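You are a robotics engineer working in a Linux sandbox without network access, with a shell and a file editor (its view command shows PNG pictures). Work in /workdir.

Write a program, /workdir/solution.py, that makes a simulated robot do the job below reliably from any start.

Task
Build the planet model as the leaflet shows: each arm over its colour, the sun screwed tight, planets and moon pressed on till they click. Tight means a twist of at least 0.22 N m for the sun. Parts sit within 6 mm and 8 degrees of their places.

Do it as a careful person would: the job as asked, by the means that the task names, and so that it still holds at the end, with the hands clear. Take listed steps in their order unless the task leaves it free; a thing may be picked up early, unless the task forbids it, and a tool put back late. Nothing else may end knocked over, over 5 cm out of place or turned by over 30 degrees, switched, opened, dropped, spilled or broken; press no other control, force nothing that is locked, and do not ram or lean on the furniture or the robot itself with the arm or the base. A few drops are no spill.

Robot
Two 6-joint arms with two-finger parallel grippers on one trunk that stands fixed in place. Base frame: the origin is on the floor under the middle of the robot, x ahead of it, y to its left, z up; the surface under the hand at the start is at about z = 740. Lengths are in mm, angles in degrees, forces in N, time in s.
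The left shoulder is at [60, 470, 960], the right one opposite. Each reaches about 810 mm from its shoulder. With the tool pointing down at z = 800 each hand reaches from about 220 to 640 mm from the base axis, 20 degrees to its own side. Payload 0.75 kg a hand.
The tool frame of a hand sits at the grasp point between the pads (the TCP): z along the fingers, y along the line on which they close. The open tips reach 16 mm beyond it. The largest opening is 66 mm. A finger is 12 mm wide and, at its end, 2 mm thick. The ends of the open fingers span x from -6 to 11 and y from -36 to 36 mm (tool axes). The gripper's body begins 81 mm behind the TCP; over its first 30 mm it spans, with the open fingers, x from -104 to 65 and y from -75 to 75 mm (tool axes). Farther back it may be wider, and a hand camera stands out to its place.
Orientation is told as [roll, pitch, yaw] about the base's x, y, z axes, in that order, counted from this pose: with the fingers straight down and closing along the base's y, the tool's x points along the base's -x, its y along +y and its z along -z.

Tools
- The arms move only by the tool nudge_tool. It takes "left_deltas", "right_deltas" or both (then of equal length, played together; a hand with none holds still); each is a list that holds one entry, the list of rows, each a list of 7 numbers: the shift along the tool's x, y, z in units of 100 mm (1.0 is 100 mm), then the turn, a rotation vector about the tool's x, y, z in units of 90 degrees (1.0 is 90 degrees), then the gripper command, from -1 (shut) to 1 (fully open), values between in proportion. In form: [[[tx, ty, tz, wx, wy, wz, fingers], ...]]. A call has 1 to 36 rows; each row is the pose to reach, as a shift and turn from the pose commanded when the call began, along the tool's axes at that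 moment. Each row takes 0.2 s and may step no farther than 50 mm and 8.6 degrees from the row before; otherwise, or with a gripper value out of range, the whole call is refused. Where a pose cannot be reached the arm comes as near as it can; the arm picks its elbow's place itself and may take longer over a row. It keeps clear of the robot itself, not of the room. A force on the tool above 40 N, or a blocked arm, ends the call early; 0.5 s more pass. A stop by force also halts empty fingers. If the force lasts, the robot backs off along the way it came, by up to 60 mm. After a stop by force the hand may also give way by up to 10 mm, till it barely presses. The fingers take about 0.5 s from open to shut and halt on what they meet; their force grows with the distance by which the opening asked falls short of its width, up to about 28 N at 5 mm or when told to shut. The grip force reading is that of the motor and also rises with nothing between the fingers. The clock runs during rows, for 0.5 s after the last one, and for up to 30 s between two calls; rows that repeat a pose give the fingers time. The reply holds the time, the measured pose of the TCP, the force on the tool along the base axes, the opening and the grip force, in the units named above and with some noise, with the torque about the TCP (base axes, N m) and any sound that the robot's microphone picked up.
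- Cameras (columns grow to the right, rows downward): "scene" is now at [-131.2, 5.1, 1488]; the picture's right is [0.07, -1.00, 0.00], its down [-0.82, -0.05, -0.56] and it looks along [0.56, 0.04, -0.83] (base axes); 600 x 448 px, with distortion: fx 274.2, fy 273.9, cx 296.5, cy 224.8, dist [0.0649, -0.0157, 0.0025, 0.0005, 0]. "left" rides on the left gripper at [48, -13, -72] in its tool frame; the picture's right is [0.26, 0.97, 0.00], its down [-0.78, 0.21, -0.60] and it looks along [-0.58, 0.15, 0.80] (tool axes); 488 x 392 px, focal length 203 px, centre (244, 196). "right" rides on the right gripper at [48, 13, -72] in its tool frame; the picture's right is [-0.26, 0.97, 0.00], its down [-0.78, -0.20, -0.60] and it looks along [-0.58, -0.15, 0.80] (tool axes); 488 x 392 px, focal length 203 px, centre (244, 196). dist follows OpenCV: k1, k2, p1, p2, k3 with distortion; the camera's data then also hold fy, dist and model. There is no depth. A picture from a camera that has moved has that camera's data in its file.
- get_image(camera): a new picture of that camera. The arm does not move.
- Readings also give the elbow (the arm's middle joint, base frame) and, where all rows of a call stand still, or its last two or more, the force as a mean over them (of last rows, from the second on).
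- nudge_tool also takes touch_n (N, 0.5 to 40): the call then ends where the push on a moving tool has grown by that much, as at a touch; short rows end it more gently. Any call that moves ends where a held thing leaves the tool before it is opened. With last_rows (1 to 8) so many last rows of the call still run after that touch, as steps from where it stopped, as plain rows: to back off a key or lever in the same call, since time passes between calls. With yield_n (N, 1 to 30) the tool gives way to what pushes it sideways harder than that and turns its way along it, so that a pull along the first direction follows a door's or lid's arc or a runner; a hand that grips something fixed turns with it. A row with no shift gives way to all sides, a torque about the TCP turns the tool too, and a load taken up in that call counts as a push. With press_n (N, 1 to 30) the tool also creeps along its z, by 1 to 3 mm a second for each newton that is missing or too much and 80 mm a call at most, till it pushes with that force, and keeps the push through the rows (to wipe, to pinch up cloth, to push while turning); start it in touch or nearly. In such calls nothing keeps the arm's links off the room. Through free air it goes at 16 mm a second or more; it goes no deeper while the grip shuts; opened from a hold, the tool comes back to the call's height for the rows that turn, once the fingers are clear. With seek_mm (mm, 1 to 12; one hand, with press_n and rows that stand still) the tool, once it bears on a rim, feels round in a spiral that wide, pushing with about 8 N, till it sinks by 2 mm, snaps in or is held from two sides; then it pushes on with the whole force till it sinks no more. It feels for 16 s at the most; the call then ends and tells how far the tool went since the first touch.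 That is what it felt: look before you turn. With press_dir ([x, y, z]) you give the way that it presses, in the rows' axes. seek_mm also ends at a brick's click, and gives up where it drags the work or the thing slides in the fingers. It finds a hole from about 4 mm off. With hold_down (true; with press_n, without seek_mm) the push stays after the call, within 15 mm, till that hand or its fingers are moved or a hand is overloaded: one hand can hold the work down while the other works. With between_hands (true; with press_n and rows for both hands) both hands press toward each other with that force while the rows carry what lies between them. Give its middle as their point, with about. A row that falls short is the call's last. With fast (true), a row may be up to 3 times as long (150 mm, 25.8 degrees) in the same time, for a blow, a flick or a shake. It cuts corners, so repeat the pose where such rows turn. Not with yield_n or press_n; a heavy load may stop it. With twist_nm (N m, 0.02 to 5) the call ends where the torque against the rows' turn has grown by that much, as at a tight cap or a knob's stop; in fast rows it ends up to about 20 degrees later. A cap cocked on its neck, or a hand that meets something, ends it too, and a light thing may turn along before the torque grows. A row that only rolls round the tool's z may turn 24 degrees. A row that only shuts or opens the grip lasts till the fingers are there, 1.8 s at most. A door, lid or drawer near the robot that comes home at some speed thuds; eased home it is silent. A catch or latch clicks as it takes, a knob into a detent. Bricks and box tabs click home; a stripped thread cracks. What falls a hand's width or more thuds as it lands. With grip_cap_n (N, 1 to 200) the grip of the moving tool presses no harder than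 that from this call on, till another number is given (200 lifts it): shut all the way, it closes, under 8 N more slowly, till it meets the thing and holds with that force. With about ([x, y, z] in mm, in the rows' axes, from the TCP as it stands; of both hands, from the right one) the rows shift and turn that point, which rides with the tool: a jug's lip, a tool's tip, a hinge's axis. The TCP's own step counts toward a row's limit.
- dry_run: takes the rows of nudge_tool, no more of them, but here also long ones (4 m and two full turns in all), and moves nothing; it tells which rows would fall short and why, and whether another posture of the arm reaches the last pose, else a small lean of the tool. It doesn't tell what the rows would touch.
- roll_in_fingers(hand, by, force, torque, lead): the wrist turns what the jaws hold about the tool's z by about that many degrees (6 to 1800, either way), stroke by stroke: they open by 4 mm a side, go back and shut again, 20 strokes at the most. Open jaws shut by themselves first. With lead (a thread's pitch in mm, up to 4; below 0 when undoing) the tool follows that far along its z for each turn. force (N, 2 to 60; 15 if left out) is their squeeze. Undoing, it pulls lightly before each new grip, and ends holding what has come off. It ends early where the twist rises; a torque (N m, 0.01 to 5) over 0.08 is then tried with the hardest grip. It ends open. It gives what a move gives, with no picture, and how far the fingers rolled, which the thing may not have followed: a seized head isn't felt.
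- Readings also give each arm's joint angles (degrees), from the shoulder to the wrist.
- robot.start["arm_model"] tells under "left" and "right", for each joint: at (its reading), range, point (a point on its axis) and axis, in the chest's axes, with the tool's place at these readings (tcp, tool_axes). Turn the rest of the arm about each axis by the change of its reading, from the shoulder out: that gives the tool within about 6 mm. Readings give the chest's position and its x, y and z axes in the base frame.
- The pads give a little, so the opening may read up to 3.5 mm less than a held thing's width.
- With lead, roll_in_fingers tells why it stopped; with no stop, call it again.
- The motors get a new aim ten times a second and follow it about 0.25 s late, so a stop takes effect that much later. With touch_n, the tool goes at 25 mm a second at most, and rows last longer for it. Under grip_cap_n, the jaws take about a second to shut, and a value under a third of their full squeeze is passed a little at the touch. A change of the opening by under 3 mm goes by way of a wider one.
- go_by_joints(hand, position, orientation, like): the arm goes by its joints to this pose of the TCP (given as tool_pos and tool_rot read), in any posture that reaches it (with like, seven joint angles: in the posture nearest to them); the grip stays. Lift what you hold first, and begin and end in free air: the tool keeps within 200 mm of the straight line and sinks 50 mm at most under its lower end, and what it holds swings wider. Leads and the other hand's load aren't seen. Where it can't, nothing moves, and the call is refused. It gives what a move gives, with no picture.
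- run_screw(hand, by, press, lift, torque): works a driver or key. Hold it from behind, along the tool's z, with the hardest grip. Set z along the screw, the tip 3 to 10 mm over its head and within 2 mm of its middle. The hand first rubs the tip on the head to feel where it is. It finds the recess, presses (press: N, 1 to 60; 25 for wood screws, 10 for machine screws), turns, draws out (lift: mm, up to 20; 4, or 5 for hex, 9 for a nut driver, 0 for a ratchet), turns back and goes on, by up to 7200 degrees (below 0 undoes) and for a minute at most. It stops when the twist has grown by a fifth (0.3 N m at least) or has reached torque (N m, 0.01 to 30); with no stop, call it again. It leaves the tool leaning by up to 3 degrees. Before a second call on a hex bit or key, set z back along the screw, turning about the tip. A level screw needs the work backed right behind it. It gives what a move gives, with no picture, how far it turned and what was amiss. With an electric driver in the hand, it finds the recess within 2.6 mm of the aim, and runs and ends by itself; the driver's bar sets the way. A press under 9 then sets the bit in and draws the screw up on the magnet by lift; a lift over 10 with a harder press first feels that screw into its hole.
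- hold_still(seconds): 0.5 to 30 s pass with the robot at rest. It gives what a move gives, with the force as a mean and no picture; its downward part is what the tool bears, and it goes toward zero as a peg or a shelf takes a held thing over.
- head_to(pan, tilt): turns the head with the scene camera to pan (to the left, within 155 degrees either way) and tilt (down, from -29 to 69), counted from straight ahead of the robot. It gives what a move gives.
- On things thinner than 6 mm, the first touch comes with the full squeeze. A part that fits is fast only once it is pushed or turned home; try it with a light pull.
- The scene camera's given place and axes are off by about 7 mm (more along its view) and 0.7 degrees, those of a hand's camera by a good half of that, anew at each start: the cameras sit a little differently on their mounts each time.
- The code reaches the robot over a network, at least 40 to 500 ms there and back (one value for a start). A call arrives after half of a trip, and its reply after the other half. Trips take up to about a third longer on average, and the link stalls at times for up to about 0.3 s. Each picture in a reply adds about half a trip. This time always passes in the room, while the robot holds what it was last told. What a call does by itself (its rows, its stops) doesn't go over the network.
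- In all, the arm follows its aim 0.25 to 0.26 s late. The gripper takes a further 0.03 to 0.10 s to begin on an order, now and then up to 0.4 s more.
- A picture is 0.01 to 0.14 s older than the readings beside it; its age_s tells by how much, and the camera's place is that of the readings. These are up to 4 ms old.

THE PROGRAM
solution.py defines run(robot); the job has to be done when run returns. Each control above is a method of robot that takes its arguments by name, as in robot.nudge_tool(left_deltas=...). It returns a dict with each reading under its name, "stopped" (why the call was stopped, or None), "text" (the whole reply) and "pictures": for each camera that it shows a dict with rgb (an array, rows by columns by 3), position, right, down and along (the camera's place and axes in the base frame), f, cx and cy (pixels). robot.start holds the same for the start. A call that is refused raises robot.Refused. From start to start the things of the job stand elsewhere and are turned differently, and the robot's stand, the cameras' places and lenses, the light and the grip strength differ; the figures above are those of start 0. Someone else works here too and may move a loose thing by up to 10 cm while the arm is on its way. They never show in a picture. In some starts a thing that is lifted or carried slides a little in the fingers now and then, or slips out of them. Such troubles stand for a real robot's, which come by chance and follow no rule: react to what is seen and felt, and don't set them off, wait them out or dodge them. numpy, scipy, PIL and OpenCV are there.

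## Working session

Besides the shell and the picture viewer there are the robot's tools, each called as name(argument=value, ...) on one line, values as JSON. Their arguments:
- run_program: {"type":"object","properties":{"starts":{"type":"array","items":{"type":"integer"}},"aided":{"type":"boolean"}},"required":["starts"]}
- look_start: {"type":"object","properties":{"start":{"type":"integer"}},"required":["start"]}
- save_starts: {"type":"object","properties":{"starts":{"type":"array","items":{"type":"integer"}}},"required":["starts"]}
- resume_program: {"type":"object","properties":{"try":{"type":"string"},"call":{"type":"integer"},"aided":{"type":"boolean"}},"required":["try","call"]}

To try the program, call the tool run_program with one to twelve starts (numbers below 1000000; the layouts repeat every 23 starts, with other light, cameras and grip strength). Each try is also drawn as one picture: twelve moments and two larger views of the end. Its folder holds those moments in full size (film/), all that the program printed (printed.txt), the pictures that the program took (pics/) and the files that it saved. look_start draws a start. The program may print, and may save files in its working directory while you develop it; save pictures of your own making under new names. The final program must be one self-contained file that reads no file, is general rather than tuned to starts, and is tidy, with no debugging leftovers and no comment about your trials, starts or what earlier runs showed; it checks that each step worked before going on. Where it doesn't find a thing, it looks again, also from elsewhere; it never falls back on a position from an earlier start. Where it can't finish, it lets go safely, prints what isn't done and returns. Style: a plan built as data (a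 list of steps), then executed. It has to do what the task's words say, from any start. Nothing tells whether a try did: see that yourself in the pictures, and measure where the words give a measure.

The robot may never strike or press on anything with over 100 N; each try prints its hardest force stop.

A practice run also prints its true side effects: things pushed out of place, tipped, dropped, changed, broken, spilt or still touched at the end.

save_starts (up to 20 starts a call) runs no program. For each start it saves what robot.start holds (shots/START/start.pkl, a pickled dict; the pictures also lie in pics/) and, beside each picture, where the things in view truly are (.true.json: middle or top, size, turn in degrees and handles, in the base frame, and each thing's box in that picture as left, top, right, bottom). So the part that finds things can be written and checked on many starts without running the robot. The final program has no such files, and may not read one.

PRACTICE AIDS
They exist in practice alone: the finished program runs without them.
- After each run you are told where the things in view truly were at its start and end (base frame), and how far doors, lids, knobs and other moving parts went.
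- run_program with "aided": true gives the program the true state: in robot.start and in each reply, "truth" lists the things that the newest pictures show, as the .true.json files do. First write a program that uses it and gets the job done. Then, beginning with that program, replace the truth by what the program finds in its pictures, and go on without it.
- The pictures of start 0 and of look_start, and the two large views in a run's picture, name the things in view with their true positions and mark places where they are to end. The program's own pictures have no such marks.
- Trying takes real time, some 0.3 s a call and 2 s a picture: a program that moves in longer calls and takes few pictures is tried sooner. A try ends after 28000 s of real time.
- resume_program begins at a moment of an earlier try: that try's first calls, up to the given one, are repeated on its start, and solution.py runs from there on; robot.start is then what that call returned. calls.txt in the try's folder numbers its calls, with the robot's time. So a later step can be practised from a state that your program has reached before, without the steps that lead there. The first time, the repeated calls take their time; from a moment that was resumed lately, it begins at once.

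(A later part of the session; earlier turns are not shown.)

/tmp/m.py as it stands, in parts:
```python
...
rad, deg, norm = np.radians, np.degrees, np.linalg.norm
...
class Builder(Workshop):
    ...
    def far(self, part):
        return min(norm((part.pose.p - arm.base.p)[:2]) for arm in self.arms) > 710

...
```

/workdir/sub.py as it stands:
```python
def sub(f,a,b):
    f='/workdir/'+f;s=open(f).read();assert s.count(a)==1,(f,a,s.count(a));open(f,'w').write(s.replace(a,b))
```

```bash
cd /workdir; sed -n 1,330p src/80_build.py
```

```text
# ------------------------------------------------------- handling the parts

STROKE, FREE_RUN = rad(120), rad(1400)      # half a stroke of the wrist; what the sun surely turns freely
THREAD, TIGHT = 5.5, .33                    # the sun's way down its thread; the torque to end with
TOUCH = 7.                                  # the force that shows a touch, above the joints' friction


class Builder(Workshop):
    """The steps of the job."""

    def __init__(self, robot):
        super().__init__(robot)
        self.site = None
        self.screwed = 0            # the angle by which the sun has been turned on its thread
        self.pressed, self.doubts = set(), []

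    def plan(self, part, targets, for_fitting):
        room = self.room(part)
        plans = []
        for tight in (False, True):
            plan = plan_transfer(self.arms, room, part, targets, for_fitting, tight)
            plans.append((plan[0] + 4 * tight, *plan[1:]))
            if plan[0] < 9:
                break
        return cheapest(plans)

    def reach_down(self, arm, goal, tolerance, fix=np.zeros(3)):
        """Dips to a free pose again and again, each time aiming off by what was amiss; returns by how much."""
        for gain in (1, .7, .5, .4, .4, .4, .4):
            miss = arm.dip(goal + fix) + fix
            if arm.force[2] > TOUCH:
                miss[2] = min(miss[2], 0)
            log('   dip', miss @ leaning(bearing(np.cross(goal.R[:, 1], EZ)), 0))
            fix = fix - gain * miss
            if np.all(abs(miss @ leaning(bearing(np.cross(goal.R[:, 1], EZ)), 0)) < tolerance):
                break
        return fix

    def approach(self, arm, goal, tolerance, clear):
        """Dips to a pose, after a trial that stays clear above it."""
        return self.reach_down(arm, goal, tolerance, self.reach_down(arm, goal + EZ * clear, np.inf))

    def pick(self, part, targets, for_fitting, limit):
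        """Looks at a part from close by and takes it; returns the arm and the target for the part.

        Returns nothing if no hold serves one of the targets at a cost under the limit.
        """
        for _ in range(5):
            self.find_missed()
            if not part.pose:
                self.search(part)
            if for_fitting and part.lying and not part.banded:
                return None
            cost, *plan = self.plan(part, targets, for_fitting)
            if cost > limit:
                return None
            (arm, hold, target), before = plan, part.pose
            log('plan', part.name, arm.side, round(cost, 1), deg(arm.inverse(before @ hold.tool)).round(), deg(arm.inverse(target @ hold.tool)).round(), 'lean', round(deg(np.arccos(-hold.tool.R[2, 2]))))
            views = self.side_view(arm, part, before @ hold.tool)
            pose, merit = examine(part, before, views, self.ground, 1)
            if merit > .3 and norm((pose.p - before.p) * [1, 1, .5]) < 9 and not self.missed - {part}:
                arm.opening = hold.opening
                self.travel(arm, arm.inverse(before @ hold.tool + EZ * 60), hold=0)
                arm.follow([arm.inverse(before @ hold.tool + EZ * 25)], hold=2, step=15)
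                pose, merit = examine(part, pose, views + [self.review(arm.view())], self.ground, 1.5)
            log('  seen', pose.p - before.p, deg([pose.yaw, pose.tilt]), round(merit, 2), truth_gap(self, part, pose))
            if merit < (.28 if norm(pose.p - before.p) < 3 else GOOD_FIT):
                self.missed.add(part)
                continue
            part.pose = pose
            self.missed.discard(part)
            if self.missed or norm(pose.p - before.p) > 8 or norm(turn_vector(pose.R @ before.R.T)) > .25:
                continue
            if self.grasp(arm, part, hold):
                return arm, target
        raise Trouble(f'the {part.name} could not be picked up')

    def grasp(self, arm, part, hold):
        """Comes down on a part, grips and lifts it; tells whether it is in the fingers."""
        goal = part.pose @ hold.tool
        self.approach(arm, goal, (2, .6, 1.5) if part.kind == 'planet' else 1.5, 11)
        if hold.deeper:
            arm.lower(goal.p[2] - hold.deeper, 2.5)
        if arm.force[2] > TOUCH and arm.tool.p[2] - goal.p[2] > 3:
            log('  blocked', arm.tool.p - goal.p, arm.force)
            tips = [[PAD_MIDDLE, side * (arm.opening / 2 + 1), TIP + 2, 2] for side in (1, -1)]
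            self.pegs = np.vstack([self.pegs, arm.tool.carry(tips)])
            arm.glide(arm.tool + EZ * 50, hold=2)
            return False
        arm.load, arm.held, arm.snapped = part, arm.tool.inverse() @ part.pose, False
        arm.grip(0)
        log('  grip', arm.width, arm.held.p, (arm.tool.inverse() @ part.pose).p, arm.force)
        if not 2 * part.radius - 4.5 < arm.width < hold.width + 2:
            self.let_go(arm)
            return False
        arm.held = arm.tool.inverse() @ part.pose
        arm.held.p[1] = 0
        arm.glide(arm.tool + EZ * 14, 4)
        arm.glide(arm.tool + EZ * 36, hold=2)
        self.check_hold(arm, 4 if part.lying else .6)
        return True

    def check_hold(self, arm, doubt=.6):
        """Sees where the part sits in the fingers; returns the picture."""
        view, part = arm.view(), arm.load
        if arm.width < 2 * part.radius - 6:
            raise Trouble(f'the {part.name} slipped out of the fingers')
        seen, merit = fit_held(part, arm.held, view, doubt)
        log('  held', seen.p - arm.held.p, deg(turn_vector(seen.R @ arm.held.R.T)), round(merit, 2), truth_held(self, arm, seen))
        keep(view, part, seen, arm.held)
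        if merit > .3:
            arm.held = seen
        return view

    def aim(self, arm, targets):
        """The best pose among some (cost, pose) for a part as it now sits in the fingers, if any serves."""
        hold = Hold(arm.held.inverse(), arm.width, arm.width)
        cost, pose = best_target(arm, self.room(arm.load), arm.load, hold, targets)
        return pose if cost < np.inf else None

    def let_go(self, arm, rise=50, relax=True, play=9):
        if relax:
            arm.relax()
        arm.load = None
        arm.grip(arm.width + play)
        arm.glide(arm.tool + EZ * 12, 4)
        arm.glide(arm.tool + EZ * (rise - 12), hold=2)

    # ---- making room

    def free_spots(self, part, arm):
        """Some (cost, pose) on the bare table where a part can be put down and picked up again.

        One that cannot be stood up in one go is laid so that a slanting hand can stand it up next.
        """
        def slanting(pose):
            away, lean = bearing(-pose.R[:, 2]), min(.55 * pose.tilt, .9)
            tools = [hold_at(pose.p + EZ * 4, away + k * np.pi, lean * (-1) ** k, 0, 0, 0, 0).tool for k in (0, 1)]
            return min(12, *(effort(arm, room, tool, 2 * part.radius + 9) for tool in tools))

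        room, spots, ways = self.room(part), {}, [(0, np.eye(3))]
        if part.lying and part.kind == 'arm':
            ways += [(14, R) for R in part.rests]
        elif part.lying and part.rests:
            top = part.pose.R[:, 2]
            ways += [(14, aligning(top, rot_z(bearing(top)) @ part.rests[0][:, 2]) @ part.pose.R)]
            ways += [(20, part.pose.R)] * bool(abs(top[2] - part.rests[0][2, 2]) > .2)
        if part is arm.load:
            ways += [(40, FINGERS_DOWN @ arm.held.R)]
        for p, (k, (more, R)) in product(table_grid(270, 520, -520, 521, 25).reshape(-1, 3), enumerate(ways)):
            reach = norm((p - arm.base.p)[:2])
            for yaw in range(0, 360, 30 if more or part.kind == 'arm' else 360) if 360 < reach < 570 else ():
                pose = Pose(p - EZ * part.bottom(Pose(R=R)), rot_z(rad(yaw) + bearing(p - arm.base.p)) @ R)
                balls = part.placed_balls(pose)
                about = (balls[::2, None, :3] + rim(part.radius + 16, 0, 8)).reshape(-1, 3)
                if room.floor(about).max() == TABLE and about[:, 0].min() > 240:
                    gap = room.ball_gaps(balls)[1]
                    if gap > 22 and not self.keep_out(balls + [0, 0, 0, 12]):
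                        cost = 60 / gap + abs(reach - 470) / 60 + norm(p - part.pose.p) / 250
                        spots.setdefault((k, yaw, 0 if part.kind == 'arm' else reach // 50), []).append(
                            (cost + (more and more + slanting(pose)), pose))
        return [cheapest(alike) for alike in spots.values()]

    def set_aside(self, part, home=None):
        """Puts a part down on a free spot within easy reach; tells whether there was a hold for that.

        An arm is laid so that it can be taken from there to its home.
        """
        def onward(pose):
            if not home or part.kind != 'arm':
                return 0
            laid = replace(part, pose=pose)
            return min(plan_transfer(self.arms, room, laid, lambda _: [(0, home)], True, False)[0], 12)

        room = self.room(part)
        spots = {arm: [(cost + onward(pose), pose) for cost, pose in self.free_spots(part, arm)] for arm in self.arms}
        picked = self.pick(part, spots.get, False, 22 if self.far(part) else 99)
        if picked:
            self.put_down(*picked)
        return bool(picked)

    def far(self, part):
        return min(norm((part.pose.p - arm.base.p)[:2]) for arm in self.arms) > 710

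    def rearrange(self, part, home=None):
        """Sets a part aside; failing that, a neighbour that hems it in; failing that, drags it."""
        def gap(other):
            balls = other.placed_balls()
            return (norm(balls[:, :2] - part.pose.p[:2], axis=1) - balls[:, 3]).min() - part.radius

        if not self.set_aside(part, home):
            others = [other for other in self.parts.values()
                      if other.pose and not other.fitted and other is not part and gap(other) < 40]
            if self.far(part) or not any(self.set_aside(other) for other in sorted(others, key=gap)):
                self.draw_near(part)

    def draw_near(self, part):
        """Bears on a part with the fingertips and drags it toward the shoulder; a ball rolls under them."""
        room, options = self.room(part), []
        opening, stroke = (part.radius, 1.6 * part.radius) if part.foot else (0, 45)
        for arm, lean, angle in product(self.arms, rad(np.arange(40 * self.far(part), 62, 2)), rad([35, 25, 15])):
            inward = unit((arm.base.p - part.pose.p) * [1, 1, 0])
            if part.foot:
                point = .87 * part.radius * (EZ * np.cos(angle) - inward * np.sin(angle))
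            else:
                hub = part.solids[0] @ part.pose.R.T
                point = np.r_[hub.mean(0)[:2], hub[:, 2].max()] + inward * (part.radius - 10 * angle) * (not part.lying)
            tool = hold_at(point, bearing(-inward), lean, 0, 0, 0, 0, FINGERTIP[:, 0].max()).tool
            options.append((effort(arm, room, tool + part.pose.p, opening) ** .5 - 20 * angle, arm, tool, inward))
        cost, arm, tool, inward = cheapest(options)
        if cost == np.inf:
            raise Trouble(f'the {part.name} is out of reach')
        log('drag', part.name, arm.side, cost, deg(arm.inverse(tool + part.pose.p)).round())
        views = self.side_view(arm, part, tool + part.pose.p)
        arm.opening = opening
        self.travel(arm, arm.inverse(tool + part.pose.p + EZ * 45))
        pose, merit = examine(part, part.pose, views + [arm.view()], self.ground, 1.5)
        log('  seen', pose.p - part.pose.p, merit, truth_gap(self, part, pose))
        if merit > .3 and norm(pose.p - part.pose.p) < 6:
            touch = tool + pose.p
            self.reach_down(arm, touch + EZ * 5, (2, 2, 2))
            arm.lower(touch.p[2] - 4, 3)
            log('  touch', arm.tool.p - touch.p, arm.force)
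            arm.glide(arm.tool + inward * stroke, 4, force=3 * inward - 4 * EZ, hold=1)
            log('  dragged', arm.tool.p - touch.p, arm.force, truth_gap(self, part, pose))
            arm.glide(arm.tool + EZ * 50, hold=2)
        self.search(part)

    def put_down(self, arm, target=None):
        """Sets the held part down at a target, or wherever it can if the hand does not reach that."""
        part = arm.load
        for _ in range(3):
            if not target or arm.reach(target @ arm.held.inverse()) is None:
                target = self.aim(arm, [(cost + 2 * rise, pose + EZ * rise)
                                        for cost, pose in self.free_spots(part, arm) for rise in (0, 5, 12)])
                if not target:
                    raise Trouble(f'there is no place to put the {part.name} down')
            self.travel(arm, arm.inverse(target @ arm.held.inverse() + EZ * 50))
            self.check_hold(arm)
            goal = target @ arm.held.inverse()
            if arm.reach(goal) is not None:
                break
        arm.glide(goal + EZ * 25)
        self.approach(arm, goal + EZ * 4, (4, 4, 1.5), 8)
        rise = part.bottom(target) - TABLE
        arm.lower(goal.p[2] - rise - 2.5, 2)
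        log('  down', arm.tool.p - goal.p, deg(turn_vector(arm.tool.R @ goal.R.T)), arm.force)
        part.pose = Pose([*arm.tool(arm.held.p)[:2], target.p[2] - rise], target.R)
        self.let_go(arm, relax=False, play=20)

    def in_the_way(self, balls, start, end):
        """Whether balls lie in the dial's way from start to end, or where the model will stand."""
        path = np.linspace(start[:2], end[:2], 20)
        model = [(*end[:2], 120)] + [(*end[:2] + r * rot_z(self.dial.yaw + k * np.pi / 3)[:2, 0], 35)
                                     for k, name in enumerate(ARROWS)
                                     for r in np.linspace(60, self.parts[name + ' arm'].pins[-1][0], 4)]
        discs = np.vstack([np.c_[path, np.full(20, 112)], model])
        return (cdist(balls[:, :2], discs[:, :2]) - balls[:, 3:] - discs[:, 2]).min() < 0

    def keep_out(self, balls):
        return self.in_the_way(balls, self.dial.p, self.site)

    def choose_site(self):
        """The place in reach of both hands from above to which the dial slides with least ado."""
        floor, options = self.ground.under(self.clutter), []
        nearest = DECK[0][:, 0].max() + 22 - min(
            np.cos(self.dial.yaw + k * np.pi / 3) * self.parts[name + ' arm'].pins[-1][0]
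            for k, name in enumerate(ARROWS))
        for site in table_grid(325, 380, -60, 61, 10, self.dial.p[2]).reshape(-1, 3):
            left, right = (norm((site - arm.base.p)[:2]) for arm in self.arms)
            swept = np.linspace(self.dial.p, site, 20)[2:, None] + rim(108, 0, 40)
            blocking = sum(self.in_the_way(part.placed_balls(), self.dial.p, site)
                           for part in self.parts.values() if part.pose)
            options.append((blocking + 20 * (floor(swept) > TABLE).mean() + max(nearest - site[0], 0) / 2
                            + max(left - 560, 0) / 20
                            + max(right - 550, 0) / 10 + norm(site - self.dial.p) / 500, site))
        self.site = cheapest(options)[1]
        log('site', self.site, cheapest(options)[0])

    def clear_the_way(self):
        self.ground = self.boards
        self.choose_site()
        for _ in range(10):
            self.find_missed()
            blocking = [p for p in self.parts.values() if p.pose and self.keep_out(p.placed_balls())]
            if not blocking:
                return
            self.rearrange(min(blocking, key=lambda part: part.pose.p[0]))
        raise Trouble("parts still lie in the dial's way")

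    def check_dial(self, view):
        """Brings the dial's pose up to date from a view of it; tells whether that was clear."""
        dial, count = fit_dial(view, self.dial, True)
        if count < 30:
            dial, _ = spot_dial(view, self.dial.p, 130, self.dial.yaw + rad(np.arange(-40, 41, 5)))
            dial, count = fit_dial(view, dial, True)
        log('  dial', count, dial.p - self.dial.p, deg(wrap(dial.yaw - self.dial.yaw)).round(2))
        if count >= 30:
            change = dial @ self.dial.inverse()
            for part in self.parts.values():
                if part.fitted:
                    part.pose = change @ part.pose
            self.dial = dial
        return count >= 30

    def slide_dial(self):
        """Draws the dial by its post to the site."""
        for _ in range(5):
            way = self.site - self.dial.p
            if norm(way) < 12:
                break
            room, options, flats = self.room(self.dial), [], rad(np.arange(30, 360, 60))
            for arm, flat, lean, height in product(self.arms, flats, rad(np.arange(0, 66, 7.5)), (35, 55)):
                hold = hold_at(EZ * height, flat, lean, 12, 10, 26, 0).tool
                costs = [effort(arm, room, self.dial @ hold + way * s, 36, (0, 40, 80)) for s in np.linspace(0, 1, 11)]
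                count = int(np.cumprod(np.array(costs) < 12).sum())
                if count > 1:
                    options.append((np.mean(costs[:count]) + lean - 3 * count, arm, hold, (count - 1) / 10))
            if not options:
                raise Trouble('the dial is out of reach')
            _, arm, hold, share = cheapest(options)
            log('slide', arm.side, share, deg(arm.inverse(self.dial @ hold)).round(), deg(arm.inverse(self.dial @ hold + way * share)).round())
            before = self.dial.p
            self.check_dial(self.look(arm, arm.inverse(self.dial @ hold + EZ * 85)))
            if norm(self.dial.p - before) > 10:
                continue
            arm.opening = 36
            arm.glide(self.dial @ hold + EZ * 15)
```

```bash
cd /workdir; sed -n 330,610p src/80_build.py
```

```text
            arm.glide(self.dial @ hold + EZ * 15)
            self.reach_down(arm, self.dial @ hold, (3, 1.5, 5))
            arm.grip(0)
            start = arm.tool
            if 6 < arm.width < 13:
                arm.glide(start + way * share, 9, force=9 * unit(way))
            self.dial = self.dial + (arm.tool.p - start.p) * [1, 1, 0]
            log('  slid', arm.width, arm.tool.p - start.p - way * share, arm.force)
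            arm.relax()
            arm.grip(36)
            arm.glide(arm.tool + EZ * 85, hold=2)
            self.check_dial(arm.view())
        self.dial_places.append(self.dial)
        for arm in sorted(self.arms, key=lambda arm: arm is not self.working):
            self.sight_dial(arm, 7, (135, 180))
        self.recalibrate()
        if norm(self.site - self.dial.p) > 25:
            raise Trouble('the dial is not at its site')
        self.ground = self.boards.under(TABLE)
        self.ground.lay(self.dial(rim(100, 0, 40)))

    @property
    def astray(self):
        """Whether the dial, still bare, is away from its site."""
        return norm(self.site - self.dial.p) > 30 and not any(part.fitted for part in self.parts.values())

    # ---- fitting

    def fetch(self, part, target):
        """Picks a part up so that it can be fitted at target, if need be by way of a free spot."""
        for limit in [3.5] * (part.kind == 'planet') + [14, 14, 14, 22, 22, 30, 30, 40]:
            picked = self.pick(part, lambda arm: [(0, target)], True, limit)
            if picked:
                return picked[0], self.aim(picked[0], [(0, target)]) or picked[1]
            self.rearrange(part, target)
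        raise Trouble(f'no hold serves to fit the {part.name}')

    def hover(self, arm, place, height):
        """Brings the held part over a place on the dial; returns a picture from there."""
        def goal():
            if arm.reach(self.dial @ place @ arm.held.inverse()) is None:
                raise Trouble(f'the {arm.load.name} has slid too far in the fingers')
            return self.dial @ place @ arm.held.inverse()

        self.travel(arm, arm.inverse(goal() + EZ * height))
        view = self.check_hold(arm)
        goal()
        self.check_dial(view)
        if self.astray:
            raise Trouble('the dial has been moved')
        return view

    def feel_in(self, arm, place, entry, probe, catch=np.inf):
        """Pecks until the held part slips on; place is its pose when it is home.

        A part that misses stops entry above its place.  A peck goes probe deeper than that,
        and the part is on when it snaps, or sinks by more than catch.
        """
        grid = table_grid(-5, 5.1, -5, 5.1, .25, 0)
        belief, arm.snapped = np.exp(-(norm(grid, axis=2) / 1.4) ** 2 / 2), False
        fix = self.reach_down(arm, place @ arm.held.inverse() + EZ * (entry + 10), np.inf)
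        for _ in range(7):
            aim = grid.reshape(-1, 3)[cv2.GaussianBlur(belief, (0, 0), 3.5).argmax()]
            top = place @ arm.held.inverse() + aim + EZ * entry
            fix = self.reach_down(arm, top + EZ * 4, (.7, .7, 1.5), fix)
            arm.lower(top.p[2] - probe, 3.5)
            for least in (-3, 1, probe / 2):
                if not arm.snapped and least < top.p[2] - arm.tool.p[2] < probe - 1:
                    arm.sink(0, 3)
                    log('     push', arm.tool.p - top.p, arm.force, arm.snapped)
            log('   peck', aim[:2], arm.tool.p - top.p, arm.force, arm.snapped, truth_held(self, arm, arm.held))
            if arm.load.kind == 'sun':
                self.check_hold(arm)
            if arm.snapped or place.p[2] + entry - (arm.tool @ arm.held).p[2] > catch:
                return
            belief *= 1 - .85 * np.exp(-(norm(grid - aim, axis=2) / 1.2) ** 4)
            arm.glide(top + EZ * 14, 6, hold=2)
            self.check_hold(arm)
        raise Trouble(f'the {arm.load.name} does not go on')

    def inspect(self, arm, part):
        """Makes sure by sight that a part sits in its place; if not, it counts as lost."""
        spread = {'arm': [.5, .5, 4, .3, .3, 2], 'collar': [.5, .5, 4, 0, 0, 0],
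                  'ring': [1, 1, 3, 6, 6, 0]}.get(part.kind, [2, 2, 1, 0, 0, 0])
        for swing in (None, -40, 0, 40):
            if swing is None:
                views = [arm.view()]
            else:
                options = self.vantages(arm, part.pose.p, (90, 140, 200), (20, 35, 5, 50), (swing,))
                views = [self.look(arm, q) for q in options[:1]]
            pose, merit = refit(part, part.pose, views, spread)
            log('  after', pose.p - part.pose.p, deg(turn_vector(pose.R @ part.pose.R.T)), round(merit, 2), truth_gap(self, part))
            if merit > .35 and norm(pose.p - part.pose.p) < 5:
                return pose
        part.fitted = False
        self.missed.add(part)
        raise Trouble(f'the {part.name} is not in its place')

    def thread_on(self, name, level, colour=None):
        """Slides an arm or the collar down the post, to its level in the stack."""
        part, turned = self.parts[name], ARROWS.index(colour) * np.pi / 3 if colour else 0
        if part.fitted:
            self.inspect(self.working, part)
            return
        if self.astray:
            self.clear_the_way()
            self.slide_dial()
        arm, target = self.fetch(part, self.dial @ Pose(EZ * (FLANGE_TOP + HUB_HEIGHT * level), rot_z(turned)))
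        place = self.dial.inverse() @ target
        entry = POST_TOP - place.p[2]
        self.hover(arm, place, entry + 40)
        self.feel_in(arm, self.dial @ place, entry, 10, 6)
        seat = self.dial @ place @ arm.held.inverse()
        seat = seat + (arm.tool.p - seat.p) * [1, 1, 0]
        for push in (4, 9, 15):
            arm.glide(seat - EZ, 5, force=-EZ * push, hold=1)
            log('  seat', arm.tool.p - seat.p, arm.force, arm.width)
            if arm.tool.p[2] - seat.p[2] < 5:
                part.pose, part.fitted = self.dial @ place, True
                self.let_go(arm, entry + 45)
                self.inspect(arm, part)
                return
            arm.glide(arm.tool + EZ * 5, 3)
        raise Trouble(f'the {name} jams on the post')

    def upright(self, arm):
        """The tool's rotation over the post at the start of a stroke."""
        return leaning(bearing(self.dial.p - arm.base.p), 0) @ rot_z(-STROKE)

    def start_thread(self, part):
        """Sets the sun on the post's thread and keeps hold of it."""
        arm, _ = self.fetch(part, self.dial + EZ * (SUN_SEAT + part.foot))
        place = self.dial.inverse() @ Pose(self.dial.p + EZ * (SUN_SEAT + part.foot),
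                                           rot_z((Pose(R=self.upright(arm)) @ arm.held).yaw))
        self.hover(arm, place, 45)
        self.feel_in(arm, self.dial @ place, STUD_TOP - SUN_SEAT, 6, 2.2)
        part.pose, part.fitted, self.screwed = self.dial @ place, True, 0

    def stroke(self, arm, idles):
        """Turns the gripped sun by one stroke of the wrist; returns the torque beyond the idle one.

        Near the end of the thread it goes in steps, which grow shorter as it binds.
        """
        arm.send([arm.bearing_down(8)])
        start = angle = arm.q[5]
        torque = 0
        while angle < STROKE - rad(2) and torque < TIGHT:
            free = self.screwed < FREE_RUN or not idles
            angle = min(angle + rad(5 if torque > .1 else 360 if free else 18), STROKE)
            arm.roll_to(angle)
            if free:
                idles.append(arm.twist)
            torque = arm.twist - np.median(idles)
            log('     twist', round(deg(angle)), torque)
        self.screwed += angle - start
        return torque

    def screw_on(self, name):
        """Sets the sun on the post's thread and turns it, stroke by stroke, until it is tight."""
        part, idles, fix = self.parts[name], [], np.zeros(3)
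        if not part.fitted:
            self.start_thread(part)
        arm = self.working
        for _ in range(16):
            goal = Pose(part.pose.p + EZ * (TIP - 9 + max(THREAD - self.screwed / (2 * np.pi), 0)), self.upright(arm))
            if not arm.load:
                arm.opening = 62
                if norm(arm.tool.p - goal.p) > 20:
                    self.travel(arm, arm.inverse(goal + EZ * 50))
                arm.follow([arm.inverse(goal + EZ * 15)])
                fix = self.reach_down(arm, goal, (1.5, 1.5, 3), fix)
                arm.grip(0)
                arm.load, arm.held = part, arm.tool.inverse() @ part.pose
            if abs(arm.width - 2 * part.radius) > 5:
                break
            torque = self.stroke(arm, idles)
            log('  stroke', round(deg(self.screwed)), arm.twist, arm.tool.p - part.pose.p, arm.width, truth_gap(self, part))
            if torque >= TIGHT:
                self.let_go(arm, 70)
                self.inspect(arm, part)
                return
            arm.relax()
            arm.load = None
            arm.grip(62)
        self.let_go(arm, 70)
        self.inspect(arm, part)
        raise Trouble('the sun does not get tight')

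    def set_on_pin(self, part, carrier, x, height):
        """Presses a planet onto its pin till it snaps, and lets go; tells whether it has stayed snapped on."""
        arm, target = self.fetch(part, carrier.pose @ Pose([x, 0, height - STUD + part.foot]))
        place = self.dial.inverse() @ target
        views = [self.hover(arm, place, 60), self.hover(arm, place, 32)]
        top, clear = find_pin(views, carrier.pose([x, 0, height - .4]), 3 + x / 30)
        log('  pin', (top - carrier.pose([x, 0, height - .4])) @ carrier.pose.R, clear, truth_pin(self, carrier, x, top))
        place = self.dial @ place
        if clear > .2:
            place = Pose(top + EZ * (part.foot - STUD), place.R)
        self.feel_in(arm, place, STUD, STUD + 3)
        part.pose, part.fitted = place, True
        self.let_go(arm, relax=False)
        part.pose = self.inspect(arm, part)
        return arm.snapped

    def press_home(self, part, push):
        """Presses with the shut fingertips on a planet that stands on its pin; tells whether it snaps."""
        room, options = self.room(part), []
        for arm, lean, spin in product(self.arms, rad(np.arange(0, 46, 7.5)), SPINS):
            tool = spin @ hold_at(EZ * part.radius, 0, lean, 0, 0, 0, 0, PAD_MIDDLE + 4 * bool(lean)).tool
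            options.append((effort(arm, room, tool + part.pose.p, 0) + 4 * lean + (arm is not self.working), arm, tool))
        _, arm, tool = cheapest(options)
        arm.opening, arm.snapped = 0, False
        self.travel(arm, arm.inverse(tool + part.pose.p + EZ * 45))
        touch = tool + self.inspect(arm, part).p
        arm.glide(touch + EZ * 22)
        self.approach(arm, touch + EZ * 7, (.8, .8, 2), 5)
        arm.lower(touch.p[2] - 4, 3)
        for _ in range(push // 3):
            if not arm.snapped:
                arm.sink(0, 3)
                log('   press', arm.tool.p - touch.p, arm.force, arm.snapped, truth_gap(self, part))
        arm.glide(arm.tool + EZ * 12, 4)
        arm.glide(arm.tool + EZ * 36, hold=2)
        part.pose = self.inspect(arm, part)
        return arm.snapped

    def press_on(self, name, colour, pin=0):
        part, carrier = self.parts[name], self.parts[colour + ' arm']
        if part.fitted and part in self.pressed:
            self.inspect(self.working, part)
            return
        snapped = not part.fitted and self.set_on_pin(part, carrier, *carrier.pins[pin])
        if not (snapped or any(self.press_home(part, push) for push in (9, 12, 18))):
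            self.doubts.append(f'the {name} came loose again and did not click a second time')
        self.pressed.add(part)

    def lay_on(self, name, planet):
        """Lowers the ring over its planet, onto the ledge."""
        part, planet = self.parts[name], self.parts[planet]
        if part.fitted:
            self.inspect(self.working, part)
            return
        arm, target = self.fetch(part, Pose(planet.pose.p))
        place = self.dial.inverse() @ target
        views = [self.hover(arm, place, 70), self.hover(arm, place, 40)]
        pose, merit = refit(planet, planet.pose, views, [3, 3, .5, 0, 0, 0])
        log('  planet', pose.p - planet.pose.p, merit, truth_gap(self, planet, pose))
        if merit > .3:
            planet.pose = pose
        place = Pose(planet.pose.p, (self.dial @ place).R)
        seat = place @ arm.held.inverse()
        self.approach(arm, seat + EZ * 14, (.7, .7, 2), 8)
        arm.lower(seat.p[2] + .5, 2.5)
        log('  ring', arm.tool.p - seat.p, arm.force, truth_held(self, arm, arm.held))
        part.pose, part.fitted = place, True
        self.let_go(arm, 70, relax=False)
        self.inspect(arm, part)

    # ---- when something goes wrong

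    def recover(self):
        """Puts down what the working hand still holds and takes the hand clear."""
        arm = self.working
        if arm is None:
            return
        part = arm.load
        if part and not part.fitted and arm.width < 2 * part.radius - 6:
            part.pose, arm.load = Pose([*arm.tool.p[:2], TABLE + part.foot]), None
            self.missed.add(part)
        balls = arm.load.placed_balls(arm.held) if arm.load else None
        hemmed = self.room(arm.load).clearance(arm, arm.q, arm.width, balls) < 20
        if arm.load and not part.fitted:
            if hemmed:
                arm.glide(arm.tool + EZ * 100, 8, hold=2)
            self.check_hold(arm)
            self.put_down(arm)
        elif hemmed:
            self.let_go(arm)
```

```bash
cd /workdir; python3 - <<'E'
from sub import sub
sub('src/80_build.py', """        for arm, lean, angle in product(self.arms, rad(np.arange(40 * self.far(part), 62, 2)), rad([35, 25, 15])):
""", """        angles = rad([35, 25, 15] + [0, -15] * bool(part.foot))      # how far behind its top it is touched
        for arm, lean, angle in product(self.arms, rad(np.arange(40 * self.far(part), 62, 2)), angles):
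""")
E
./build.sh; python3 dev/lint.py /tmp/m.py | grep -v "unused local"
```

```text
unused globals ['_', 'heard', 'restore', 'run', 'truth_now']
unused methods []
```

run_program(starts=[218,223,224,226,227,228,229,230])

```text
start 218: the program ran to its end; ended at 1495 s after 846 calls; force stops 0; side effects: none; picture: runs/039_start218/film.png
truly, at the start (base frame, mm): star dial middle [543.0, 40.0, 802.0], turned -84.0 degrees; yellow arm middle [513.0, 370.0, 799.0], turned 0.0 degrees; orange arm middle [349.0, -20.0, 785.0], turned -92.0 degrees; red arm middle [486.0, 330.0, 791.0], turned 0.0 degrees; blue arm middle [353.0, 229.0, 780.0], turned 112.0 degrees; green arm middle [359.0, 377.0, 772.0], turned 143.0 degrees; grey arm middle [515.0, 219.0, 774.0], turned 135.0 degrees; planet ring middle [520.0, -250.0, 757.0], turned -90.0 degrees; brass collar middle [685.0, 335.0, 747.0], turned -178.0 degrees; yellow planet middle [589.0, -405.0, 755.0], turned 46.0 degrees; orange planet middle [406.0, -430.0, 764.0], turned 164.0 degrees; red planet middle [465.0, -96.0, 752.0], turned 15.0 degrees; blue planet middle [438.0, -291.0, 760.0], turned -53.0 degrees; white moon middle [676.0, -104.0, 750.0], turned 27.0 degrees; green planet middle [293.0, -195.0, 754.0], turned -131.0 degrees; grey planet middle [520.0, -163.0, 757.0], turned 88.0 degrees
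truly, at the end (base frame, mm): star dial middle [332.0, 6.0, 802.0], turned -83.0 degrees; yellow arm middle [403.0, -25.0, 821.0], turned -23.0 degrees; orange arm middle [275.0, 30.0, 825.0], turned 157.0 degrees; red arm middle [373.0, 36.0, 837.0], turned 37.0 degrees; blue arm middle [289.0, -26.0, 844.0], turned -144.0 degrees; green arm middle [335.0, -25.0, 848.0], turned -84.0 degrees; grey arm middle [331.0, 28.0, 855.0], turned 95.0 degrees; planet ring middle [479.0, -57.0, 894.0], turned -46.0 degrees; brass collar middle [333.0, 6.0, 847.0], turned 117.0 degrees; yellow planet middle [479.0, -57.0, 888.0], turned 84.0 degrees; orange planet middle [212.0, 57.0, 888.0], turned -55.0 degrees; red planet middle [417.0, 69.0, 888.0], turned 5.0 degrees; blue planet middle [264.0, -44.0, 888.0], turned -92.0 degrees; white moon middle [243.0, -60.0, 888.0], turned 167.0 degrees; green planet middle [339.0, -60.0, 888.0], turned -96.0 degrees; grey planet middle [328.0, 56.0, 887.0], turned 93.0 degrees
The planet model is built.

start 223: the program ran to its end; ended at 1921 s after 927 calls; force stops 0; side effects: none; picture: runs/039_start223/film.png
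truly, at the start (base frame, mm): star dial middle [562.0, 82.0, 802.0], turned 6.0 degrees; yellow arm middle [527.0, 417.0, 799.0], turned 1.0 degrees; orange arm middle [514.0, 297.0, 791.0], turned 1.0 degrees; red arm middle [500.0, 377.0, 791.0], turned 1.0 degrees; blue arm middle [333.0, 171.0, 780.0], turned 112.0 degrees; green arm middle [350.0, 304.0, 772.0], turned -163.0 degrees; grey arm middle [358.0, 456.0, 768.0], turned 50.0 degrees; planet ring middle [527.0, -196.0, 757.0], turned -93.0 degrees; brass collar middle [415.0, 535.0, 747.0], turned -156.0 degrees; yellow planet middle [370.0, -153.0, 761.0], turned 108.0 degrees; orange planet middle [455.0, -255.0, 770.0], turned 152.0 degrees; red planet middle [407.0, 15.0, 752.0], turned -68.0 degrees; blue planet middle [663.0, -277.0, 750.0], turned 70.0 degrees; white moon middle [458.0, -406.0, 750.0], turned 125.0 degrees; green planet middle [629.0, -70.0, 754.0], turned -118.0 degrees; grey planet middle [520.0, -354.0, 751.0], turned 167.0 degrees
truly, at the end (base frame, mm): star dial middle [320.0, 5.0, 802.0], turned 6.0 degrees; yellow arm middle [351.0, 76.0, 821.0], turned 67.0 degrees; orange arm middle [295.0, -52.0, 825.0], turned -113.0 degrees; red arm middle [290.0, 46.0, 837.0], turned 127.0 degrees; blue arm middle [351.0, -38.0, 844.0], turned -54.0 degrees; green arm middle [350.0, 8.0, 848.0], turned 6.0 degrees; grey arm middle [297.0, 4.0, 855.0], turned -175.0 degrees; planet ring middle [383.0, 152.0, 894.0], turned -138.0 degrees; brass collar middle [320.0, 6.0, 847.0], turned 152.0 degrees; yellow planet middle [383.0, 152.0, 888.0], turned -23.0 degrees; orange planet middle [269.0, -114.0, 888.0], turned 142.0 degrees; red planet middle [257.0, 90.0, 888.0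], turned -108.0 degrees; blue planet middle [369.0, -63.0, 888.0], turned 90.0 degrees; white moon middle [385.0, -85.0, 888.0], turned -139.0 degrees; green planet middle [386.0, 12.0, 888.0], turned -121.0 degrees; grey planet middle [270.0, 1.0, 887.0], turned 158.0 degrees
The planet model is built.

start 224: the program ran to its end; ended at 1478 s after 796 calls; force stops 0; side effects: none; picture: runs/039_start224/film.png
truly, at the start (base frame, mm): star dial middle [456.0, 30.0, 802.0], turned 112.0 degrees; yellow arm middle [513.0, 370.0, 799.0], turned 0.0 degrees; orange arm middle [498.0, 250.0, 791.0], turned 0.0 degrees; red arm middle [645.0, 178.0, 785.0], turned 79.0 degrees; blue arm middle [488.0, 210.0, 786.0], turned 0.0 degrees; green arm middle [384.0, 506.0, 772.0], turned 171.0 degrees; grey arm middle [388.0, 350.0, 768.0], turned -88.0 degrees; planet ring middle [520.0, -250.0, 757.0], turned -90.0 degrees; brass collar middle [745.0, 293.0, 747.0], turned -176.0 degrees; yellow planet middle [617.0, -365.0, 767.0], turned -82.0 degrees; orange planet middle [648.0, 42.0, 764.0], turned 23.0 degrees; red planet middle [309.0, -295.0, 752.0], turned 73.0 degrees; blue planet middle [441.0, -143.0, 760.0], turned -175.0 degrees; green planet middle [326.0, -377.0, 754.0], turned 3.0 degrees; grey planet middle [291.0, -186.0, 751.0], turned 164.0 degrees; sun middle [541.0, -153.0, 779.0], turned 55.0 degrees
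truly, at the end (base frame, mm): star dial middle [358.0, -14.0, 802.0], turned 110.0 degrees; yellow arm middle [281.0, -1.0, 821.0], turned 171.0 degrees; orange arm middle [419.0, -24.0, 825.0], turned -9.0 degrees; red arm middle [326.0, -53.0, 837.0], turned -129.0 degrees; blue arm middle [392.0, 27.0, 844.0], turned 50.0 degrees; green arm middle [347.0, 15.0, 848.0], turned 109.0 degrees; grey arm middle [365.0, -35.0, 855.0], turned -70.0 degrees; planet ring middle [200.0, 12.0, 894.0], turned -31.0 degrees; brass collar middle [357.0, -14.0, 847.0], turned -142.0 degrees; yellow planet middle [200.0, 12.0, 888.0], turned 13.0 degrees; orange planet middle [486.0, -35.0, 888.0], turned -3.0 degrees; red planet middle [291.0, -95.0, 888.0], turned 107.0 degrees; blue planet middle [412.0, 51.0, 888.0], turned 144.0 degrees; white moon middle [429.0, 71.0, 888.0], turned 100.0 degrees; green planet middle [336.0, 48.0, 888.0], turned -22.0 degrees; grey planet middle [374.0, -61.0, 887.0], turned -162.0 degrees
The planet model is built.

start 226: the program ran to its end; ended at 1289 s after 751 calls; force stops 0; side effects: none; picture: runs/039_start226/film.png
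truly, at the start (base frame, mm): star dial middle [522.0, 33.0, 802.0], turned -91.0 degrees; yellow arm middle [513.0, 370.0, 799.0], turned 0.0 degrees; orange arm middle [330.0, 278.0, 785.0], turned 77.0 degrees; red arm middle [486.0, 330.0, 791.0], turned 0.0 degrees; blue arm middle [488.0, 210.0, 786.0], turned 0.0 degrees; green arm middle [390.0, 442.0, 772.0], turned -130.0 degrees; grey arm middle [298.0, 98.0, 768.0], turned -4.0 degrees; planet ring middle [520.0, -250.0, 757.0], turned -90.0 degrees; brass collar middle [662.0, 84.0, 747.0], turned -21.0 degrees; yellow planet middle [458.0, -401.0, 761.0], turned -95.0 degrees; orange planet middle [522.0, -136.0, 770.0], turned 116.0 degrees; red planet middle [586.0, -316.0, 758.0], turned -137.0 degrees; blue planet middle [335.0, -294.0, 754.0], turned -12.0 degrees; green planet middle [575.0, -118.0, 754.0], turned 155.0 degrees; grey planet middle [625.0, -418.0, 751.0], turned -28.0 degrees; sun middle [347.0, -162.0, 773.0], turned -94.0 degrees
truly, at the end (base frame, mm): star dial middle [340.0, -11.0, 802.0], turned -91.0 degrees; yellow arm middle [406.0, -51.0, 821.0], turned -31.0 degrees; orange arm middle [286.0, 21.0, 825.0], turned 149.0 degrees; red arm middle [384.0, 13.0, 837.0], turned 29.0 degrees; blue arm middle [293.0, -36.0, 844.0], turned -152.0 degrees; green arm middle [339.0, -42.0, 848.0], turned -92.0 degrees; grey arm middle [341.0, 11.0, 855.0], turned 88.0 degrees; planet ring middle [477.0, -94.0, 894.0], turned -91.0 degrees; brass collar middle [340.0, -11.0, 847.0], turned 4.0 degrees; yellow planet middle [477.0, -93.0, 888.0], turned -7.0 degrees; orange planet middle [228.0, 56.0, 888.0], turned 113.0 degrees; red planet middle [433.0, 40.0, 888.0],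 turned -19.0 degrees; blue planet middle [266.0, -51.0, 888.0], turned -15.0 degrees; white moon middle [242.0, -63.0, 888.0], turned -79.0 degrees; green planet middle [338.0, -77.0, 888.0], turned -164.0 degrees; grey planet middle [342.0, 39.0, 887.0], turned 29.0 degrees
The planet model is built.

start 227: the program ran to its end; ended at 1519 s after 873 calls; force stops 0; side effects: none; picture: runs/039_start227/film.png
truly, at the start (base frame, mm): star dial middle [574.0, 4.0, 802.0], turned 11.0 degrees; yellow arm middle [513.0, 370.0, 799.0], turned 0.0 degrees; orange arm middle [498.0, 250.0, 791.0], turned 0.0 degrees; red arm middle [371.0, 283.0, 785.0], turned -67.0 degrees; blue arm middle [488.0, 210.0, 786.0], turned 0.0 degrees; green arm middle [466.0, 410.0, 778.0], turned 0.0 degrees; grey arm middle [408.0, 128.0, 768.0], turned -82.0 degrees; planet ring middle [520.0, -250.0, 757.0], turned -90.0 degrees; brass collar middle [565.0, 291.0, 753.0], turned 170.0 degrees; yellow planet middle [621.0, -332.0, 767.0], turned -99.0 degrees; orange planet middle [564.0, -148.0, 770.0], turned -10.0 degrees; red planet middle [398.0, 9.0, 752.0], turned -7.0 degrees; blue planet middle [299.0, -148.0, 754.0], turned 128.0 degrees; white moon middle [419.0, -72.0, 750.0], turned -154.0 degrees; green planet middle [488.0, -417.0, 754.0], turned 168.0 degrees; grey planet middle [482.0, -359.0, 757.0], turned -8.0 degrees
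truly, at the end (base frame, mm): star dial middle [342.0, -5.0, 802.0], turned 10.0 degrees; yellow arm middle [369.0, 67.0, 821.0], turned 70.0 degrees; orange arm middle [321.0, -64.0, 825.0], turned -110.0 degrees; red arm middle [310.0, 33.0, 837.0], turned 130.0 degrees; blue arm middle [376.0, -47.0, 844.0], turned -51.0 degrees; green arm middle [372.0, -1.0, 848.0], turned 9.0 degrees; grey arm middle [320.0, -9.0, 855.0], turned -171.0 degrees; planet ring middle [397.0, 145.0, 894.0], turned -166.0 degrees; brass collar middle [342.0, -5.0, 847.0], turned 149.0 degrees; yellow planet middle [397.0, 144.0, 888.0], turned 15.0 degrees; orange planet middle [297.0, -128.0, 888.0], turned 59.0 degrees; red planet middle [274.0, 76.0, 888.0], turned 1.0 degrees; blue planet middle [395.0, -71.0, 888.0], turned 30.0 degrees; white moon middle [413.0, -92.0, 888.0], turned -175.0 degrees; green planet middle [408.0, 5.0, 888.0], turned 147.0 degrees; grey planet middle [293.0, -13.0, 887.0], turned -44.0 degrees
The planet model is built.

start 228: the program ran to its end; ended at 1642 s after 826 calls; force stops 0; side effects: none; picture: runs/039_start228/film.png
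truly, at the start (base frame, mm): star dial middle [421.0, -83.0, 802.0], turned -18.0 degrees; yellow arm middle [513.0, 270.0, 799.0], turned 0.0 degrees; orange arm middle [498.0, 150.0, 791.0], turned 0.0 degrees; red arm middle [486.0, 230.0, 791.0], turned 0.0 degrees; blue arm middle [302.0, 169.0, 780.0], turned -31.0 degrees; green arm middle [433.0, 409.0, 772.0], turned -146.0 degrees; grey arm middle [458.0, 190.0, 774.0], turned 0.0 degrees; planet ring middle [520.0, -350.0, 757.0], turned -90.0 degrees; brass collar middle [691.0, 194.0, 747.0], turned 94.0 degrees; yellow planet middle [386.0, -294.0, 761.0], turned 161.0 degrees; orange planet middle [598.0, -491.0, 764.0], turned -152.0 degrees; red planet middle [509.0, -463.0, 758.0], turned -77.0 degrees; blue planet middle [672.0, -253.0, 754.0], turned -174.0 degrees; white moon middle [414.0, -439.0, 756.0], turned 25.0 degrees; green planet middle [359.0, -476.0, 754.0], turned -141.0 degrees; grey planet middle [433.0, -267.0, 757.0], turned 83.0 degrees
truly, at the end (base frame, mm): star dial middle [323.0, -9.0, 802.0], turned -16.0 degrees; yellow arm middle [378.0, 44.0, 821.0], turned 44.0 degrees; orange arm middle [278.0, -53.0, 825.0], turned -136.0 degrees; red arm middle [311.0, 40.0, 837.0], turned 104.0 degrees; blue arm middle [335.0, -61.0, 844.0], turned -77.0 degrees; green arm middle [352.0, -18.0, 848.0], turned -17.0 degrees; grey arm middle [301.0, -2.0, 855.0], turned 162.0 degrees; planet ring middle [438.0, 101.0, 894.0], turned 44.0 degrees; brass collar middle [323.0, -9.0, 847.0], turned 6.0 degrees; yellow planet middle [438.0, 101.0, 888.0], turned -66.0 degrees; orange planet middle [229.0, -100.0, 888.0], turned -34.0 degrees; red planet middle [297.0, 93.0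, 888.0], turned -94.0 degrees; blue planet middle [341.0, -91.0, 888.0], turned -101.0 degrees; white moon middle [347.0, -118.0, 888.0], turned 54.0 degrees; green planet middle [386.0, -29.0, 888.0], turned 68.0 degrees; grey planet middle [275.0, 7.0, 887.0], turned 141.0 degrees
The planet model is built.

start 229: the program ran to its end; ended at 1550 s after 802 calls; force stops 0; side effects: none; picture: runs/039_start229/film.png
truly, at the start (base frame, mm): star dial middle [549.0, -59.0, 802.0], turned -175.0 degrees; yellow arm middle [513.0, 270.0, 799.0], turned 0.0 degrees; orange arm middle [339.0, 34.0, 785.0], turned -66.0 degrees; red arm middle [486.0, 230.0, 791.0], turned 0.0 degrees; blue arm middle [488.0, 110.0, 786.0], turned 0.0 degrees; green arm middle [403.0, 395.0, 772.0], turned 158.0 degrees; grey arm middle [606.0, 119.0, 774.0], turned -116.0 degrees; planet ring middle [520.0, -350.0, 757.0], turned -90.0 degrees; brass collar middle [323.0, 207.0, 747.0], turned 64.0 degrees; yellow planet middle [587.0, -238.0, 767.0], turned -179.0 degrees; orange planet middle [423.0, -205.0, 764.0], turned -6.0 degrees; red planet middle [327.0, -99.0, 752.0], turned -35.0 degrees; blue planet middle [663.0, -219.0, 754.0], turned 47.0 degrees; green planet middle [351.0, -329.0, 754.0], turned -107.0 degrees; grey planet middle [568.0, -295.0, 757.0], turned 150.0 degrees; sun middle [419.0, -315.0, 779.0], turned -156.0 degrees
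truly, at the end (base frame, mm): star dial middle [318.0, -21.0, 802.0], turned -174.0 degrees; yellow arm middle [288.0, -92.0, 821.0], turned -113.0 degrees; orange arm middle [343.0, 37.0, 825.0], turned 67.0 degrees; red arm middle [349.0, -61.0, 837.0], turned -53.0 degrees; blue arm middle [287.0, 22.0, 844.0], turned 126.0 degrees; green arm middle [288.0, -24.0, 848.0], turned -174.0 degrees; grey arm middle [341.0, -19.0, 855.0], turned 5.0 degrees; planet ring middle [255.0, -168.0, 894.0], turned -61.0 degrees; brass collar middle [318.0, -21.0, 847.0], turned 8.0 degrees; yellow planet middle [255.0, -168.0, 888.0], turned 156.0 degrees; orange planet middle [370.0, 99.0, 888.0], turned -60.0 degrees; red planet middle [382.0, -106.0, 888.0], turned -91.0 degrees; blue planet middle [269.0, 47.0, 888.0], turned 112.0 degrees; white moon middle [253.0, 69.0, 888.0], turned -33.0 degrees; green planet middle [253.0, -27.0, 888.0], turned -86.0 degrees; grey planet middle [368.0, -16.0, 887.0], turned 126.0 degrees
The planet model is built.

start 230: the program ran to its end; ended at 1499 s after 839 calls; force stops 0; side effects: none; picture: runs/039_start230/film.png
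truly, at the start (base frame, mm): star dial middle [527.0, 41.0, 802.0], turned -85.0 degrees; yellow arm middle [527.0, 367.0, 799.0], turned 1.0 degrees; orange arm middle [501.0, 266.0, 791.0], turned 97.0 degrees; red arm middle [615.0, 251.0, 791.0], turned 90.0 degrees; blue arm middle [320.0, 214.0, 780.0], turned -50.0 degrees; green arm middle [480.0, 407.0, 778.0], turned 1.0 degrees; grey arm middle [381.0, 97.0, 768.0], turned 92.0 degrees; planet ring middle [520.0, -250.0, 757.0], turned -90.0 degrees; brass collar middle [370.0, 452.0, 747.0], turned 51.0 degrees; yellow planet middle [381.0, -198.0, 761.0], turned -169.0 degrees; orange planet middle [379.0, -324.0, 764.0], turned -66.0 degrees; red planet middle [567.0, -171.0, 758.0], turned 145.0 degrees; blue planet middle [374.0, -119.0, 754.0], turned -28.0 degrees; green planet middle [593.0, -346.0, 760.0], turned 19.0 degrees; grey planet middle [333.0, -90.0, 751.0], turned -16.0 degrees; sun middle [628.0, -411.0, 773.0], turned 4.0 degrees
truly, at the end (base frame, mm): star dial middle [323.0, 8.0, 802.0], turned -84.0 degrees; yellow arm middle [394.0, -23.0, 821.0], turned -24.0 degrees; orange arm middle [266.0, 33.0, 825.0], turned 156.0 degrees; red arm middle [364.0, 38.0, 837.0], turned 36.0 degrees; blue arm middle [280.0, -23.0, 844.0], turned -145.0 degrees; green arm middle [326.0, -22.0, 848.0], turned -85.0 degrees; grey arm middle [322.0, 30.0, 855.0], turned 94.0 degrees; planet ring middle [469.0, -57.0, 894.0], turned -106.0 degrees; brass collar middle [324.0, 8.0, 847.0], turned -7.0 degrees; yellow planet middle [470.0, -56.0, 888.0], turned -119.0 degrees; orange planet middle [204.0, 60.0, 888.0], turned 14.0 degrees; red planet middle [409.0, 71.0, 888.0], turned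 -165.0 degrees; blue planet middle [255.0, -41.0, 888.0], turned -69.0 degrees; white moon middle [233.0, -56.0, 888.0], turned -129.0 degrees; green planet middle [329.0, -58.0, 888.0], turned 9.0 degrees; grey planet middle [320.0, 58.0, 887.0], turned -162.0 degrees
The planet model is built.
```

View /workdir/runs/039_start218/film.png

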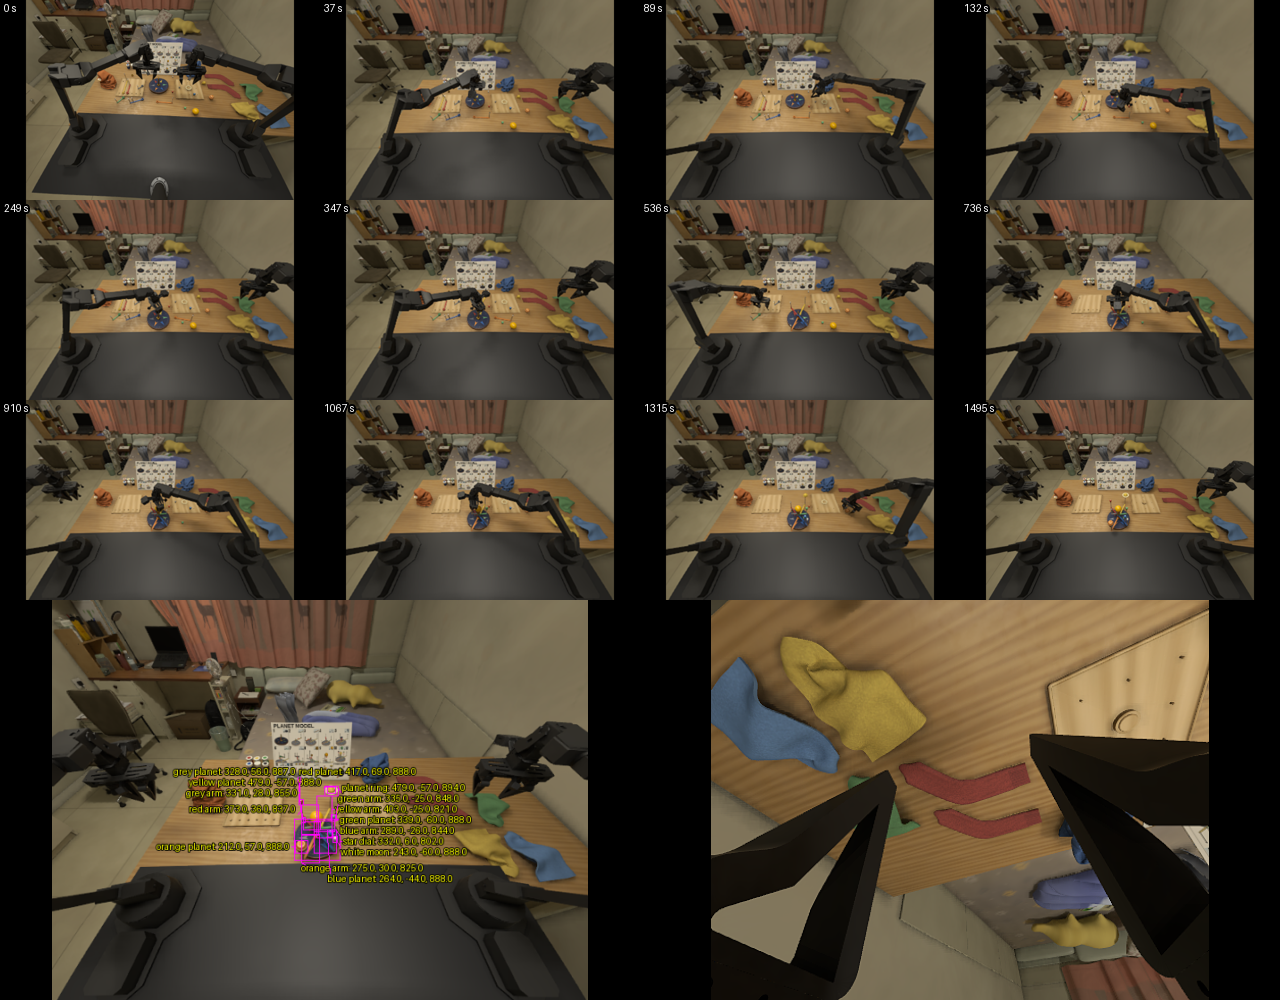

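```bash
cd /workdir; for d in runs/039_*; do echo == $d; grep -h "TROUBLE\|missed\|drag\|blocked" $d/log.txt | cut -c1-200; grep "stroke" $d/log.txt | tail -1; grep twist $d/log.txt | tail -2; cat $d/printed.txt | tail -5; done
```

```text
== runs/039_start218
1439   stroke 2218 0.44 [-0.1 -0.5  7.1] 50.3 
1437      twist -69 0.28
1439      twist -64 0.38
The planet model is built.
== runs/039_start223
1783   stroke 2220 0.43 [ 1.3 -3.6  9. ] 50.5 
1779      twist -64 0.28
1783      twist -59 0.38
The planet model is built.
== runs/039_start224
1549   stroke 2198 0.41 [-0.1 -1.8  8. ] 50.5 
1546      twist -84 0.24
1549      twist -79 0.35
The planet model is built.
== runs/039_start226
1396   stroke 2199 0.39 [-0.2 -0.2  5.2] 50.5 
1393      twist -87 0.29
1396      twist -82 0.36
The planet model is built.
== runs/039_start227
1631   stroke 2200 0.4 [ 1.5 -2.3  9.3] 50.0 
1629      twist -82 0.32
1631      twist -77 0.36
The planet model is built.
== runs/039_start228
1622 missed green planet 
1635 missed green planet 
1638 missed green planet 
1640 missed green planet 
1643 missed green planet 
1645 missed green planet 
1648 missed green planet 
1605   stroke 2205 0.49 [ 1.1 -1.8  7.1] 50.5 
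1602      twist -82 0.32
1605      twist -77 0.42
The planet model is built.
== runs/039_start229
1600   stroke 2204 0.47 [-0.1 -0.1  8.2] 50.0 
1597      twist -79 0.32
1600      twist -74 0.4
The planet model is built.
== runs/039_start230
1501   stroke 2218 0.45 [-0.5 -1.4  5.9] 50.1 
1498      twist -64 0.31
1501      twist -59 0.39
The planet model is built.
```

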